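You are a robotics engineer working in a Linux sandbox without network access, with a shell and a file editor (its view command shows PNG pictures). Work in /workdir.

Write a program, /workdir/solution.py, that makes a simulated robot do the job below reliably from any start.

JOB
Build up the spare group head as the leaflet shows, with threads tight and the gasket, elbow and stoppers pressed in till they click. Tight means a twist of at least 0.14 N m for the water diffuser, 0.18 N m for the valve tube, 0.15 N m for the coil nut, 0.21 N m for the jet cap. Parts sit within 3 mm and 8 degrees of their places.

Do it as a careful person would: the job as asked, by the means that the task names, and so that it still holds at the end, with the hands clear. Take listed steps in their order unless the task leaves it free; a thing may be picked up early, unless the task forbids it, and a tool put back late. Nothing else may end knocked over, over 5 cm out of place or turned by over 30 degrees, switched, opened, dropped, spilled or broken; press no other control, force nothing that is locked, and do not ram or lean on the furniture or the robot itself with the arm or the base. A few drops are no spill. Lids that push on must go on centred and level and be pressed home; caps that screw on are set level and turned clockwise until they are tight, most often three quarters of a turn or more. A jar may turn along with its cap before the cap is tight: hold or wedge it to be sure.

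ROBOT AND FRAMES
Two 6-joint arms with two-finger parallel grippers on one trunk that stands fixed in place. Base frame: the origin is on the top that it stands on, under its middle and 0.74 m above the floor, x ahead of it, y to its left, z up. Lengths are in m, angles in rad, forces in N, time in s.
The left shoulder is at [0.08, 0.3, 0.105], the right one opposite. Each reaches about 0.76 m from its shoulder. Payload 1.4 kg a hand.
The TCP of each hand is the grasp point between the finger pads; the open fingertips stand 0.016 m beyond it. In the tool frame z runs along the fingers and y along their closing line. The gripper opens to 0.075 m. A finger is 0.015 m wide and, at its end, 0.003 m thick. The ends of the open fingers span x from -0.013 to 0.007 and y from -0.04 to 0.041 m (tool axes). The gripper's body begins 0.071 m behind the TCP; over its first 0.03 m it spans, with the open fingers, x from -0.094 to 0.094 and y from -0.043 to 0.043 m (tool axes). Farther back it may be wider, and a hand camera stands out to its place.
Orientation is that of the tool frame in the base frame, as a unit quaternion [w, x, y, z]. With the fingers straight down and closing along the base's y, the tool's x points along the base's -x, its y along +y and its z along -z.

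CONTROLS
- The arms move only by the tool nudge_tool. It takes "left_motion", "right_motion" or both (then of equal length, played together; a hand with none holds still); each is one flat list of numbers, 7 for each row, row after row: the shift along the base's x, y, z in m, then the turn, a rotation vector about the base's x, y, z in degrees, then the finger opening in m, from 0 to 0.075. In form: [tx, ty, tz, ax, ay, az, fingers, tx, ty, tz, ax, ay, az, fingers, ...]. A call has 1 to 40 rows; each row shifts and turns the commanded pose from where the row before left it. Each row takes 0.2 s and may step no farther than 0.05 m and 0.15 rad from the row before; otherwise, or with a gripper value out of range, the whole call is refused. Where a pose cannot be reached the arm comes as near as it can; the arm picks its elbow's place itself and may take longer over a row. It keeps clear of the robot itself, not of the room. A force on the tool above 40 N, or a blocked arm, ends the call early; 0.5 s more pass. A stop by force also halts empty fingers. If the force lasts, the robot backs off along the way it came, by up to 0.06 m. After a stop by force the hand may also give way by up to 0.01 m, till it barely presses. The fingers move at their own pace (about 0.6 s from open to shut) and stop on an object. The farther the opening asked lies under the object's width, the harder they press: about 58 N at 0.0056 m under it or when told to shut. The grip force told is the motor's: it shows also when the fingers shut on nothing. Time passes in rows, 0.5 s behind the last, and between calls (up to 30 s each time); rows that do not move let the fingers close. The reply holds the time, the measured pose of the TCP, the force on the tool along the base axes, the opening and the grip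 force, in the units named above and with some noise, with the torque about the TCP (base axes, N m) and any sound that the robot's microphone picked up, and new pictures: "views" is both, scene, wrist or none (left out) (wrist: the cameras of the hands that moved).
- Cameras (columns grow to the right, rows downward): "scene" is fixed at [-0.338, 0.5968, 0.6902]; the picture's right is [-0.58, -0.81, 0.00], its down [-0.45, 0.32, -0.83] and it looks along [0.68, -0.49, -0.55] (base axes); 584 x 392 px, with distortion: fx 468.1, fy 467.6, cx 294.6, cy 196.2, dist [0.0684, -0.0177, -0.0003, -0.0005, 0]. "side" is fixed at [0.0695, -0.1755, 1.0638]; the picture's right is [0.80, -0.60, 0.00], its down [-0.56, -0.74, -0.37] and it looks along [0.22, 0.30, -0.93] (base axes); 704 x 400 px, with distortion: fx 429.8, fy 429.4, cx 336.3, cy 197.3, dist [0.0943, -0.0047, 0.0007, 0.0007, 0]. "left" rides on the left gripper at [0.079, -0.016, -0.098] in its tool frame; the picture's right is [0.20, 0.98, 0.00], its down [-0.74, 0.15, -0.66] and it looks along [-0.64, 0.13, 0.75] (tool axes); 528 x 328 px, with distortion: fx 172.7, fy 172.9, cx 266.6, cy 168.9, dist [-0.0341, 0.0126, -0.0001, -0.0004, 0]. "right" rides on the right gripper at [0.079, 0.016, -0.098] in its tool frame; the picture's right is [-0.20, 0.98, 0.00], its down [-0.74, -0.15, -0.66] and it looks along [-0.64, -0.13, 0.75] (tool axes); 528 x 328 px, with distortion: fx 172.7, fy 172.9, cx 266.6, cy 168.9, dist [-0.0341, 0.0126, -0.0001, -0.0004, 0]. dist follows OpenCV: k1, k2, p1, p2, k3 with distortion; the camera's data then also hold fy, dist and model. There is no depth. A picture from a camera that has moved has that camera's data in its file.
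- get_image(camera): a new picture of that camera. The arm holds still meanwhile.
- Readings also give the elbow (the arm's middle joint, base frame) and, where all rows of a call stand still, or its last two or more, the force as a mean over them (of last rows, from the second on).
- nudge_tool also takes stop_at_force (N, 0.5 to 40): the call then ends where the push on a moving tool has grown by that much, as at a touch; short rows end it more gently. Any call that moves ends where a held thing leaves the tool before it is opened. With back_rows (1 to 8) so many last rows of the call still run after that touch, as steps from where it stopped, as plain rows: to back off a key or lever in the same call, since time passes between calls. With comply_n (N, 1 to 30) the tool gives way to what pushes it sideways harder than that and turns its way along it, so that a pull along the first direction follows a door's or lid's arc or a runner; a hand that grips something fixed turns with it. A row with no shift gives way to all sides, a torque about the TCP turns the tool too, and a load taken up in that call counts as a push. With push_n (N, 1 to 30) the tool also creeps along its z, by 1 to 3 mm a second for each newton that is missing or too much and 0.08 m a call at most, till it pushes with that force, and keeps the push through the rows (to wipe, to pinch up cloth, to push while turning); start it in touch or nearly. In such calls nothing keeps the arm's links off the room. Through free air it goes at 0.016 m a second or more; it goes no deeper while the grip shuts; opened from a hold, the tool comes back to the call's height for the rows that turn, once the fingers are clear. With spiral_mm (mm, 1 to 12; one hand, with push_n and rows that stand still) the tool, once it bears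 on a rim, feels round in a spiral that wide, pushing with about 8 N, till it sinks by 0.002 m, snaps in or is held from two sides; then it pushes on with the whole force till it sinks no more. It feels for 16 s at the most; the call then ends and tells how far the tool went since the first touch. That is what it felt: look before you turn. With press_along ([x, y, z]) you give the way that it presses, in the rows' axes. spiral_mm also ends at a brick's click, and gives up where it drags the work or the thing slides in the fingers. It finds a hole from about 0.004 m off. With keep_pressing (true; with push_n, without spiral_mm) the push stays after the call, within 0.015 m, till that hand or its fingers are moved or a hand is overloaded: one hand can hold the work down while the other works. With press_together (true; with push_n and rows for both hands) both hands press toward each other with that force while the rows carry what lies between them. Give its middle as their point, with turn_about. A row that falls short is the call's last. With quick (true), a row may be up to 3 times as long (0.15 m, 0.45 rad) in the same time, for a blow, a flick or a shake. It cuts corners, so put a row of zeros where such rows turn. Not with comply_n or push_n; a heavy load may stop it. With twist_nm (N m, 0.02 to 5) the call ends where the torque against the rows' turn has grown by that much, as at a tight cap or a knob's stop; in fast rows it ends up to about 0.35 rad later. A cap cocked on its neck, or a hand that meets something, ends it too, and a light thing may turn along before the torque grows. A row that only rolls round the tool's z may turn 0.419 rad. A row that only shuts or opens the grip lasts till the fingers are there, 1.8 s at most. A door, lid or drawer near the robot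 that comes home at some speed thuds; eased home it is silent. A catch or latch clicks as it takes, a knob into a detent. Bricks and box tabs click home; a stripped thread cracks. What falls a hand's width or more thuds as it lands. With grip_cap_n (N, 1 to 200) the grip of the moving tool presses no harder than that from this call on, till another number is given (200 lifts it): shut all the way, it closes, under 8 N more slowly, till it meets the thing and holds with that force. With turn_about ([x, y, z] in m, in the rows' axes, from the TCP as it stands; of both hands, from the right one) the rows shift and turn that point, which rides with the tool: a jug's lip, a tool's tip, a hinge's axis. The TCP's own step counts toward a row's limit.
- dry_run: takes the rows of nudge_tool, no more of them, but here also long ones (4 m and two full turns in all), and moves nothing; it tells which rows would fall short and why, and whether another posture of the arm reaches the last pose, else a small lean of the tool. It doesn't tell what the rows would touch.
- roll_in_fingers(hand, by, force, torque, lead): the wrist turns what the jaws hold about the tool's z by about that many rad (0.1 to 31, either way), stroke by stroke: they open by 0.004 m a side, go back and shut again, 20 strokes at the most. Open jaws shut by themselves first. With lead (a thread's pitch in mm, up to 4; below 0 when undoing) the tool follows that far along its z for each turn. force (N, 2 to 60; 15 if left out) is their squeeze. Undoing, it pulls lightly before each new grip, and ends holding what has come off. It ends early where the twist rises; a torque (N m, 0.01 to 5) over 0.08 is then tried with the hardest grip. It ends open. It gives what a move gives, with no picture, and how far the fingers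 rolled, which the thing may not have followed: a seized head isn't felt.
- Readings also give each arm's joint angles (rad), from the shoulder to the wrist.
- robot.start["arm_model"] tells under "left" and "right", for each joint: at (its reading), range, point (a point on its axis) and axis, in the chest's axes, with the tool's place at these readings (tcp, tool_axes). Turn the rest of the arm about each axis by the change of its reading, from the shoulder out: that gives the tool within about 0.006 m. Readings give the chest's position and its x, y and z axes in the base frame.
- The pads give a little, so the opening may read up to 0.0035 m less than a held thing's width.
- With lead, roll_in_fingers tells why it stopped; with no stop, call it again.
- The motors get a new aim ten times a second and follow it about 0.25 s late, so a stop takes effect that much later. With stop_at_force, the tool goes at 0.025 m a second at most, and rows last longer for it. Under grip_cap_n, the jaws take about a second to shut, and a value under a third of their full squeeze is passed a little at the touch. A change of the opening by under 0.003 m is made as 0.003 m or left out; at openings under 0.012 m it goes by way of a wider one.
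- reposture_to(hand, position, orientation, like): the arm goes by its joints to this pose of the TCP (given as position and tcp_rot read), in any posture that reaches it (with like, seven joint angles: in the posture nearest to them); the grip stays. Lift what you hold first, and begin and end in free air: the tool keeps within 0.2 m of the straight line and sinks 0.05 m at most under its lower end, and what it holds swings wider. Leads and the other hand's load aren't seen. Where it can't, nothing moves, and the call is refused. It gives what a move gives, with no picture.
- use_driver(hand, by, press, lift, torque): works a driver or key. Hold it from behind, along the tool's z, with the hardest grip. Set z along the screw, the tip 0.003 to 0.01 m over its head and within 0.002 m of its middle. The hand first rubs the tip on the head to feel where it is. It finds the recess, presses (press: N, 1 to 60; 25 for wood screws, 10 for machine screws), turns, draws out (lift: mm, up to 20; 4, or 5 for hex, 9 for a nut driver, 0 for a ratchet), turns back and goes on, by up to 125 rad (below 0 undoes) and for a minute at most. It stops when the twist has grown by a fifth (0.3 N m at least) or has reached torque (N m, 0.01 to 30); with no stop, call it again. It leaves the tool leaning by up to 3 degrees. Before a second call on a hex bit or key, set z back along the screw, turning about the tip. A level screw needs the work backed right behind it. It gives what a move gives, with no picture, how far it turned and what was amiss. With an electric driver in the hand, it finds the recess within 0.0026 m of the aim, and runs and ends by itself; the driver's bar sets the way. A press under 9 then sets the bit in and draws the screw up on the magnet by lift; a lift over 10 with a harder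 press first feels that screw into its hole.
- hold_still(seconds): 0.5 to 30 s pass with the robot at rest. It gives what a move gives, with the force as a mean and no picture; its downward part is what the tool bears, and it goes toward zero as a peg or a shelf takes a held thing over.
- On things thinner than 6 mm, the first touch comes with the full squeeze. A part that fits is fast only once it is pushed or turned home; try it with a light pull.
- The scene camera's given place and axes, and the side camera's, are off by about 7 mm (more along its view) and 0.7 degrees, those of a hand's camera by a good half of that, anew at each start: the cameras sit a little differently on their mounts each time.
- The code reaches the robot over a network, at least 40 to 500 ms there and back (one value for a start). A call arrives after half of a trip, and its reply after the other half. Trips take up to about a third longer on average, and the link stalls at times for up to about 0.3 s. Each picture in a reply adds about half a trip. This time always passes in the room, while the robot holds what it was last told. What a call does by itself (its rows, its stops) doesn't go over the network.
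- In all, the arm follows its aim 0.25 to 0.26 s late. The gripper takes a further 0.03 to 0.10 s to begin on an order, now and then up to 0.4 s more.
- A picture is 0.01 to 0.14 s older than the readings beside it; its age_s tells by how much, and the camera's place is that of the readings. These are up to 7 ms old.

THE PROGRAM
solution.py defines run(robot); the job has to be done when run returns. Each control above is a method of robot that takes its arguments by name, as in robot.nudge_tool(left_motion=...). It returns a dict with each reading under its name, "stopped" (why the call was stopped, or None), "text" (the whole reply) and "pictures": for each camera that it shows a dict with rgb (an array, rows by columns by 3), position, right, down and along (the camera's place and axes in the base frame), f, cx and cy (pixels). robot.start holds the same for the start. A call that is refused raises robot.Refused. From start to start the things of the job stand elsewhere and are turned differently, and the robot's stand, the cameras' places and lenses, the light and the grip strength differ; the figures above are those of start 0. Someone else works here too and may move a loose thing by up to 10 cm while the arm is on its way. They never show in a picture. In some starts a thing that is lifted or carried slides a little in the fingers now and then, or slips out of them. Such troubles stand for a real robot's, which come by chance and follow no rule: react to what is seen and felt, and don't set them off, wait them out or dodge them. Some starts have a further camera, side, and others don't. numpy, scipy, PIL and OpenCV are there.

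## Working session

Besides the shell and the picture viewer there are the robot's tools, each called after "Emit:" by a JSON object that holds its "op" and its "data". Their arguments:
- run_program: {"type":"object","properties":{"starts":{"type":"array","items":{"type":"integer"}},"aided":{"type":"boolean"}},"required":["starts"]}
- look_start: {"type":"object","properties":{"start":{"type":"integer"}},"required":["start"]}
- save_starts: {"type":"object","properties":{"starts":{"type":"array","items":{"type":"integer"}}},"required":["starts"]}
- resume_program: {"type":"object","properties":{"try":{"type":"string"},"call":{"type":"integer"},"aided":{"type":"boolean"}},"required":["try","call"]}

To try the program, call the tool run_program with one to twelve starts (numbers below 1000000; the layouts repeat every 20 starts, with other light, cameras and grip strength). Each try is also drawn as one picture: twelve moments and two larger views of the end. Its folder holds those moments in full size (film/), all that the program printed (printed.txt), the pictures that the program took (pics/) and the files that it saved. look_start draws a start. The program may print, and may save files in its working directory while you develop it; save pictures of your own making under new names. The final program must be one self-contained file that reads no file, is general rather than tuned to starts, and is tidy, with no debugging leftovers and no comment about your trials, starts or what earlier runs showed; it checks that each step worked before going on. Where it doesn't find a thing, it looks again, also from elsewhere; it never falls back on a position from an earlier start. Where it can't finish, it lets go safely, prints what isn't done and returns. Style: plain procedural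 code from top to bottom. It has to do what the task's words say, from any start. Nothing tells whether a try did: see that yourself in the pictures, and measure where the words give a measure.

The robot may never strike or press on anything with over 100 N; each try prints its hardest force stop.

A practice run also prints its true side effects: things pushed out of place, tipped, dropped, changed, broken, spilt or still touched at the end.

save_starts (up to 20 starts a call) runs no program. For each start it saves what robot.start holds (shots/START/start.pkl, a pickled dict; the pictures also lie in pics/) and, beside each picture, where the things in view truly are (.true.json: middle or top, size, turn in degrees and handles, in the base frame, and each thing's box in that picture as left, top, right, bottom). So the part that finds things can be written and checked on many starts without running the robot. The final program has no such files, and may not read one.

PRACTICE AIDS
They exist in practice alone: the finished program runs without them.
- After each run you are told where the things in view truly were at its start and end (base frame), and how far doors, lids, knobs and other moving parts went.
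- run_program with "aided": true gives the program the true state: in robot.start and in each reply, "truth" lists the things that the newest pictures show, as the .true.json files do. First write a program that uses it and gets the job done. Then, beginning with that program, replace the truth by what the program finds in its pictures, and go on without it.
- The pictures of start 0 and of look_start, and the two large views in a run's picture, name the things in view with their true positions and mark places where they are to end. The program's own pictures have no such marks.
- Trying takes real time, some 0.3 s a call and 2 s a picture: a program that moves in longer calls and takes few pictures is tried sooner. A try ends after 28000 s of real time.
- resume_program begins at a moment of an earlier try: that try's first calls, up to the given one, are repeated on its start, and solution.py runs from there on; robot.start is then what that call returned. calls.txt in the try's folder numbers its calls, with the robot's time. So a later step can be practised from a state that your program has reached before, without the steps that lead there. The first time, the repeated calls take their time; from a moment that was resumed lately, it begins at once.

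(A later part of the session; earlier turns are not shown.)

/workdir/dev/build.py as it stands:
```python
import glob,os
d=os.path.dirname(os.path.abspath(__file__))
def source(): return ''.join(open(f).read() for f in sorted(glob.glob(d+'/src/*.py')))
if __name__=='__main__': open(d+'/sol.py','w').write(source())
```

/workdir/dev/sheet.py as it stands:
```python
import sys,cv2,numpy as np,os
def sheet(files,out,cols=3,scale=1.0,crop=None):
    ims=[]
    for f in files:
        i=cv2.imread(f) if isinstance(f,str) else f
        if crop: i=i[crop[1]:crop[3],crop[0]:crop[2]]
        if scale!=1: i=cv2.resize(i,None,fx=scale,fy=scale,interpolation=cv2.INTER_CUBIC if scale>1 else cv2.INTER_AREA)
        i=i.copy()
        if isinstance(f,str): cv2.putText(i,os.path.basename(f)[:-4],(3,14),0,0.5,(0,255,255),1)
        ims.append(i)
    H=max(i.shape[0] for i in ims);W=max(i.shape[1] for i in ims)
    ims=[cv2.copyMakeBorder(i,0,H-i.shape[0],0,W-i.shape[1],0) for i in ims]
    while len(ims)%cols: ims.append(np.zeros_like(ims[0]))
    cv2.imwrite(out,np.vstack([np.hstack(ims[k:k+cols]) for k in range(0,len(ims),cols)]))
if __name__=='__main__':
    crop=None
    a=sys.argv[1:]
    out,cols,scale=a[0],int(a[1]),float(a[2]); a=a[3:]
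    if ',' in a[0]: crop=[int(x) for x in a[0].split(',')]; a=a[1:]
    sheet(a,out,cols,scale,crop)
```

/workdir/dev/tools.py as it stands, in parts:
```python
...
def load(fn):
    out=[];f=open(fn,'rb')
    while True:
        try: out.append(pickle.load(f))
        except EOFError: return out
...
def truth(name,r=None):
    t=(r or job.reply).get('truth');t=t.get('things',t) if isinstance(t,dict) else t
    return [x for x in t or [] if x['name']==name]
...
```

```bash
cd /workdir; grep -h -i -E "heard|left the tool" runs/0*/notes.txt runs/0*/printed.txt | cut -c1-220 | sort | uniq | head -20; grep -l "left the tool" runs/0*/notes.txt; for f in $(grep -l "left the tool" runs/0*/notes.txt); do echo $f; grep -B4 -A3 "left the tool" $f | cut -c1-200 | head -24; done; python - <<'EOF'
import sys; sys.path.insert(0,'/workdir/dev')
from tools import *
r=load('/workdir/runs/031_start0/log.pkl')[3][3];print(r['text']);print(r['truth'] if not isinstance(r['truth'],dict) else r['truth'].keys())
EOF
```

```text
  #132 nudge_tool: stopped in row 1 (left hand): the held thing left the tool; the commanded pose is now the measured one
  #140 nudge_tool: stopped in row 1 (left hand): the held thing left the tool; the commanded pose is now the measured one
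  #250 nudge_tool: heard: snap
  #29 nudge_tool: stopped in row 1 (left hand): the held thing left the tool; the commanded pose is now the measured one
  #31 nudge_tool: stopped in row 7 (left hand): the held thing left the tool; the commanded pose is now the measured one
  #38 nudge_tool: stopped in row 8 (left hand): the held thing left the tool; the commanded pose is now the measured one
  #53 nudge_tool: stopped in row 4 (left hand): the held thing left the tool; the commanded pose is now the measured one
  #991 nudge_tool: stopped in row 4 (left hand): the held thing left the tool; the commanded pose is now the measured one
stopped in row 1 (left hand): the held thing left the tool; the commanded pose is now the measured one
tools.Trouble: stopped in row 1 (left hand): the held thing left the tool; the commanded pose is now the measured one
tools.Trouble: stopped in row 4 (left hand): the held thing left the tool; the commanded pose is now the measured one
runs/007_start0/notes.txt
runs/008_start0/notes.txt
runs/011_start0/notes.txt
runs/012_start0/notes.txt
runs/015_start0/notes.txt
runs/016_start0/notes.txt
runs/030_start0/notes.txt
runs/007_start0/notes.txt
#27 drag l [238.9  45.5  32. ] lag [ 17.4 -21.1  -1.1] [ -0.7  -2.8 -16.8] F [ 8.6 -1.9  0.4] M [0.34, 0.79, -2.7] w 42.5 58.1
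#28 corr l [236.   44.7  33.4] lag [ 31.5 -43.7  -1. ] [ -5.6  -6.4 -21.1] F [ 7.5 -4.1 -0.3] M [0.03, -0.06, -2.93] w 47.3 58.5
#29 drag l [232.6  35.1  38.6] lag [ 13.  -18.3   5.3] [ -2.7  -0.8 -25.7] F [4.6 1.3 5.5] M [-0.38, 0.83, -3.57] w 59.8 58.7
#30 corr l [233.8  32.7  43.2] lag [ 26.9 -39.9  15.4] [ -9.6  -3.3 -29. ] F [13.9  1.8 14.7] M [-0.78, 2.46, -4.31] w 65.4 58.1
  #31 nudge_tool: stopped in row 7 (left hand): the held thing left the tool; the commanded pose is now the measured one
#31 drag l [145.5  53.9  33.3] lag [0. 0. 0.] [ 0. -0.  0.] F [ 0.5 -1.9  0. ] M [-0.01, -0.05, 0.01] w 0.0 44.5
#32 corr l [140.9  53.5  32.4] lag [ 0.9 -0.5 -0.6] [ 0.  -0.1 -0.2] F [ 0.1 -0.3 -0.5] M [-0.01, -0.01, 0.0] w 0.0 44.4
#33 drag l [140.2 -16.   33.5] lag [ 0.3 -0.   0.5] [-0.2 -0.1 -0.1] F [-0.8  1.5 -0.8] M [0.01, -0.04, 0.0] w 0.0 44.4
runs/008_start0/notes.txt
#36 drag l [217.1  95.5  46.1] lag [ 31.2  11.2 -11.2] [  4.9  -4.6 -17.4] F [ 9.6  6.  -7.1] M [-0.18, 0.57, -2.41] w 49.1 58.1
-96.24577239523461
#37 corr l [216.   91.5  48.8] lag [27.2 19.7 -8.2] [  6.5  -3.5 -16.8] F [ 9.3  3.7 -8.6] M [0.21, -0.31, -2.26] w 49.2 58.2
-89.48055986017943
  #38 nudge_tool: stopped in row 8 (left hand): the held thing left the tool; the commanded pose is now the measured one
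#38 drag l [117.4  61.8  60.9] lag [0. 0. 0.] [ 0. -0.  0.] F [-1.1  1.   1.5] M [0.01, -0.03, -0.01] w 0.0 32.3
-73.5957759099345
#39 corr l [141.2  81.2  61.6] lag [ 0.7 -1.3  0.3] [ 0.1 -0.2  0.1] F [ 0.8 -1.6 -1. ] M [-0.01, 0.0, -0.03] w 0.0 32.6
runs/011_start0/notes.txt
  pick water diffuser match 0.52 n 89 at [247.  304.9  11.9] yaw -90 tilt 0.1 truth ([0.246, 0.303, 0.012], -90.0, 0)
  pick water diffuser match 0.56 n 100 at [246.9 305.5  11.8] yaw -90 tilt 0.1 truth ([0.246, 0.303, 0.012], -90.0, 0)
  low water diffuser match 0.51 n 109 at [247.2 305.1  12. ] yaw -90 tilt 0.1 truth ([0.246, 0.303, 0.012], -90.0, 0)
#52 gripped l [247.  305.8  22.9] lag [-0.8  1.4 -0.9] [-0.4 -0.1 -0.3] F [ 0.6 -0.7 -0.8] M [-0.01, 0.01, 0.03] w 29.4 14.8
  #53 nudge_tool: stopped in row 4 (left hand): the held thing left the tool; the commanded pose is now the measured one
  held water diffuser match 0.02 n 79 at [244.9 308.4  45. ] yaw -90 tilt 0.3 truth ([0.246, 0.305, 0.012], -90.0, 0)
  grip [ 0.13  0.18 16.94] was [-0.3   0.   16.89]
CHECKPOINT held call 54
runs/012_start0/notes.txt
#27 lift l [246.3 304.6  33.9] lag [ 1.5 -2.6 -1. ] [-0.1  0.2 -0.4] F [ 0.  -0.6 -1.1] M [-0.02, -0.03, -0.03] w 29.4 14.9
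[0.016, 0.027]
#28 lift l [247.  305.1  37.1] lag [ 2.1 -2.1 -0.7] [ 0.   0.3 -0.2] F [ 0.3 -0.5  0.4] M [0.01, 0.0, 0.03] w 30.0 0.0
[0.006, 0.018]
  #29 nudge_tool: stopped in row 1 (left hand): the held thing left the tool; the commanded pose is now the measured one
#29 lift l [247.7 304.9  39.4] lag [0. 0. 0.] [ 0.  0. -0.] F [ 0.2 -0.4  0.4] M [0.0, 0.0, -0.02] w 0.0 20.4
[0.006, 0.018]
#30 lift l [248.3 305.1  41.7] lag [ 0.6  0.3 -0.7] [ 0.  0. -0.] F [ 1.4 -0.2  0.6] M [0.01, 0.01, 0.03] w 0.0 19.8
runs/015_start0/notes.txt
#100 grip l [347.2  73.3  61.6] lag [ 2.  -1.7 -0.6] [ 0.5  0.1 -0.1] F [ 0.4  1.2 -0.3] M [-0.01, -0.05, 0.01] w 29.2 14.8
0.02/0.7/105 0.05/0.5/95 0.00/0.7/86 0.04/0.9/81 0.01/0.8/71 0.06/0.6/61 0.05/0.4/51 0.06/0.9/41 0.07/0.8/31 0.05/0.5/21 0.02/0.7/11 0.10/1.0/2 0.16/1.2/-7 0.24/1.5/-12
[([-71.8, -0.2], [0.044, 0.056], -12, 0)]
25 24.4 0.19/1.4/-12 0.28/1.9/-13 0.24/1.9/-15 0.21/2.0/-17 0.26/1.9/-19 0.33/2.0/-19 0.27/1.6/-19 0.13/1.2/-19
  #132 nudge_tool: stopped in row 1 (left hand): the held thing left the tool; the commanded pose is now the measured one
runs/016_start0/notes.txt
#120 grip l [347.5  72.9  61.3] lag [ 2.3 -0.5  1.1] [ 0.4 -0.2  0.1] F [ 0.7 -1.4 -0.3] M [0.19, 0.07, 0.02] w 28.8 58.0
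  #140 nudge_tool: stopped in row 1 (left hand): the held thing left the tool; the commanded pose is now the measured one
stopped in row 1 (left hand): the held thing left the tool; the commanded pose is now the measured one
0.26/1.7/-13 0.16/1.9/-15 0.27/2.2/-18 0.29/2.5/-19 0.17/1.9/-19 0.12/1.5/-19 0.21/2.1/-19 0.55/3.2/-19 0.59/4.6/-19 0.72/5.3/-19 0.64/4.6/-19 0.54/4.0/-19 0.03/1.7/-19 0.15/1.4/-19 0.28/2.1/-19 0.34/
runs/030_start0/notes.txt
  held m0.25 n58 err [ 4.5 -1.2 -1.9] yaw 2 tilt 0.1/1
over 988 <10.6 -3.0 z126-128 y88 t0>
  low 989 [-0.   0.  21.8] lag 0.5 [ 0.9 -0.3  0.8] <10.6 -3.0 z120-122 y88 t0>
  low 990 [-0.8 -0.8 19.3] lag 4.0 [ 0.5 -1.1  3.9] <10.6 -3.0 z116-124 y88 t10>
  #991 nudge_tool: stopped in row 4 (left hand): the held thing left the tool; the commanded pose is now the measured oneTraceback (most recent call last):
  File "<stdin>", line 3, in <module>
  File "/workdir/dev/tools.py", line 8, in load
    out=[];f=open(fn,'rb')
             ~~~~^^^^^^^^^
FileNotFoundError: [Errno 2] No such file or directory: '/workdir/runs/031_start0/log.pkl'
```

```bash
cd /workdir; python - <<'EOF'
import sys; sys.path.insert(0,'/workdir/dev')
from tools import *
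for run in('007','008','029'):
    S=set()
    for n,nm,kw,r in load(glob.glob(f'/workdir/runs/{run}*/log.pkl')[0]):
        for t in truth('spare group head',r): S.add((tuple(t['centre']),t['yaw']))
    print(run,S)
r=load(glob.glob('/workdir/runs/03[12]_start0/log.pkl')[0])[3][3];print(r['text'][:1500]);print(r['truth'])
EOF
ls runs/007_start0; head -c 1200 runs/007_start0/notes.txt
```

```text
007 {((0.267, 0.062, 0.028), -131.0), ((0.274, 0.054, 0.028), -158.0), ((0.271, 0.056, 0.028), -145.0), ((0.276, 0.053, 0.028), -164.0), ((0.265, 0.064, 0.028), -127.0)}
008 {((0.261, 0.078, 0.03), -147.0), ((0.225, 0.106, 0.028), -108.0), ((0.243, 0.109, 0.028), -128.0), ((0.218, 0.104, 0.028), -103.0), ((0.235, 0.11, 0.028), -122.0), ((0.217, 0.104, 0.028), -103.0), ((0.276, 0.053, 0.028), -164.0), ((0.228, 0.108, 0.028), -113.0), ((0.272, 0.056, 0.028), -159.0)}
029 {((0.276, 0.053, 0.028), -164.0)}
clock: 6.4
left_position: [0.2509, 0.4793, 0.1482]
left_tcp_rot: [-0.003, -0.571, 0.821, -0.001]
left_wrist_force: [-0.2, 0.3, -0.2]
left_mean force: [0.37, 0.51, 0.04]
left_wrist_torque: [0.02, -0.01, 0.01]
left_width: 0.075
left_grasp_force: 0.1
left_joint angles: [-0.819, 0.12, 0.0, 1.606, 1.421, 1.569, 0.398]
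left_elbow: [0.0951, 0.3379, 0.367]
right_position: [0.3977, -0.2977, 0.1293]
right_tcp_rot: [-0.004, 0.0, 1.0, 0.004]
right_wrist_force: [0.1, 0.6, -0.1]
right_mean force: [-0.29, -0.06, 0.05]
right_wrist_torque: [0.01, 0.01, 0.01]
right_width: 0.075
right_grasp_force: 0.0
right_joint angles: [0.002, 0.442, 0.0, 1.269, 1.44, 1.562, 0.002]
right_elbow: [0.1928, -0.2999, 0.3438]
left joints allow a turn about the tool's z of: [2.618, -1.745]
chest position: [-0.0001, 0.0002, 0.1051]
chest axes: [[1.0, 0.0, 0.0], [0.0, 1.0, 0.0], [0.0, 0.0, 1.0]]
[{'name': 'spare group head', 'centre': [0.276, 0.053, 0.028], 'size': [0.25, 0.116, 0.056], 'yaw': -164.0, 'tilt': 0, 'foot_top_z': [0.0, 0.056]}, {'name': 'shower cup', 'centre': [0.253, 0.437, 0.016], 'size': [0.06, 0.06, 0.02], 'yaw': -90.0, 'tilt': 0, 'foot_top_z': [0.006, 0.026]}, {'name': 'valve seal', 'centre': [0.243, 0.36, 0.02], 'size': [0.028, 0.028, 0.003], 'yaw': -90.0, 'tilt': 0, 'foot_top_z': [0.018, 0.021]}, {'name': 'valve plunger', 'centre': [0.298, 0.504, 0.014], 'size': [0.011, 0.011, 0.028], 'yaw': 43.0, 'tilt': 0, 'foot_top_z': [0.0, 0.028]}, {'name': 'solenoid coil', 'centre': [0.354, 0.325, 0.024], 'size': [0.034, 0.046, 0.036], 'yaw': -90.0, 'tilt': 0, 'foot_top_z': [0.006, 0.042]}, {'name': 'coil washer', 'centre': [0.246, -0.117, 0.019], 'size': [0.024, 0.024, 0.002], 'yaw': -90.0, 'tilt': 0, 'foot_top_z': [0.018, 0.02]}, {'name': 'flow jet', 'centre': [0.286, -0.18, 0.017], 'size': [0.012, 0.012, 0.022], 'yaw': 25.0, 'tilt': 0, 'foot_top_z': [0.006, 0.028]}, {'name': 'jet strainer', 'centre': [0.315, -0.344, 0.011], 'size': [0.016, 0.016, 0.022], 'yaw': 28.0, 'tilt': 0, 'foot_top_z': [0.0, 0.022]}, {'name': 'copper ring', 'centre': [0.356, -0.18, 0.019], 'size': [0.03, 0.03, 0.002], 'yaw': -90.0, 'tilt':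 0, 'foot_top_z': [0.018, 0.02]}, {'name': 'water diffuser', 'centre': [0.246, 0.303, 0.012], 'size': [0.03, 0.03, 0.012], 'yaw': -90.0, 'tilt': 0, 'foot_top_z': [0.006, 0.018]}, {'name': 'blue gasket', 'centre': [0.343, 0.433, 0.01], 'size': [0.073, 0.073, 0.008], 'yaw': -90.0, 'tilt': 0, 'foot_top_z': [0.006, 0.015]}, {'name': 'valve tube', 'centre': [0.301, 0.3, 0.041], 'size': [0.027, 0.027, 0.069], 'yaw': -90.0, 'tilt': 0, 'foot_top_z': [0.006, 0.075]}, {'name': 'coil nut', 'centre': [0.301, -0.117, 0.011], 'size': [0.025, 0.025, 0.01], 'yaw': -90.0, 'tilt': 0, 'foot_top_z': [0.006, 0.016]}, {'name': 'drain elbow', 'centre': [0.358, -0.117, 0.017], 'size': [0.017, 0.03, 0.021], 'yaw': -90.0, 'tilt': 0, 'foot_top_z': [0.006, 0.027]}, {'name': 'jet cap', 'centre': [0.365, -0.236, 0.019], 'size': [0.029, 0.033, 0.026], 'yaw': 144.0, 'tilt': 0, 'foot_top_z': [0.006, 0.032]}, {'name': 'red stopper', 'centre': [0.272, -0.241, 0.016], 'size': [0.017, 0.017, 0.02], 'yaw': -131.0, 'tilt': 0, 'foot_top_z': [0.006, 0.026]}]
calls.txt
cp_cal.pkl
cp_dragged.pkl
dbg.png
dbg2.png
film
film.png
log.pkl
notes.txt
pics
printed.txt
solution.py
left True [ 0.95 -0.49 -0.24 -0.04  0.62 -1.42 -0.26 -0.15  0.29 -0.4 ]
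left True [ 0.84 -0.42 -0.25  0.03  0.61 -1.63  0.03 -0.44  0.33 -0.28]
left True [ 0.98  0.05 -0.45  0.    0.72 -1.54 -0.56 -0.03  0.59 -0.81]
left True [ 0.84  0.14 -0.35 -0.16  0.71 -1.77 -0.78  0.03  0.88 -1.12]
left True [ 0.71  0.1   0.55 -1.05  0.77 -2.28 -1.12 -0.25 -0.14 -5.72]
left True [ 0.64  0.18  0.47 -0.96  0.74 -2.14 -1.31 -0.57 -0.08 -5.75]
left True [ 0.51  0.43  0.3  -0.96  0.6  -2.28 -1.8  -0.21  0.18 -5.93]
left True [ 0.77  0.93 -0.06 -1.12  0.76 -1.7  -2.86  0.87  0.88 -5.65]
right True [-0.51 -0.23 -0.39  0.61 -0.06  1.67  0.09  0.01  0.95 -1.37]
right True [-0.44 -0.41 -0.22  0.69  0.03  1.99  0.44 -0.17  0.86 -1.2 ]
right True [-0.28 -0.38 -0.07  0.38 -0.11  2.11  0.11 -1.11  0.71 -1.05]
right True [-0.32 -0.32  0.15  0.17 -0.05  2.06 -0.01 -1.13  1.18 -1.74]
right True [-0.48 -0.24  0.99 -0.71 -0.06  1.77 -0.33 -1.06  0.5  -6.48]
right True [-0.57 -0.31  1.03 -0.74 -0.2   1.7  -0.41 -0.85  0.39 -6.37]
right True [-0.83 -0.02  0.86 -0.84 -0.47  1.38 -1.13 -1.33  0.64 -6.35]
right True [-0.92  0.24  0.7  -0.94 -0.52  1.19 -1.65 -1.58  0.82 -6.5 ]
CHECKPOINT cal call 16
17.91444841629086
```

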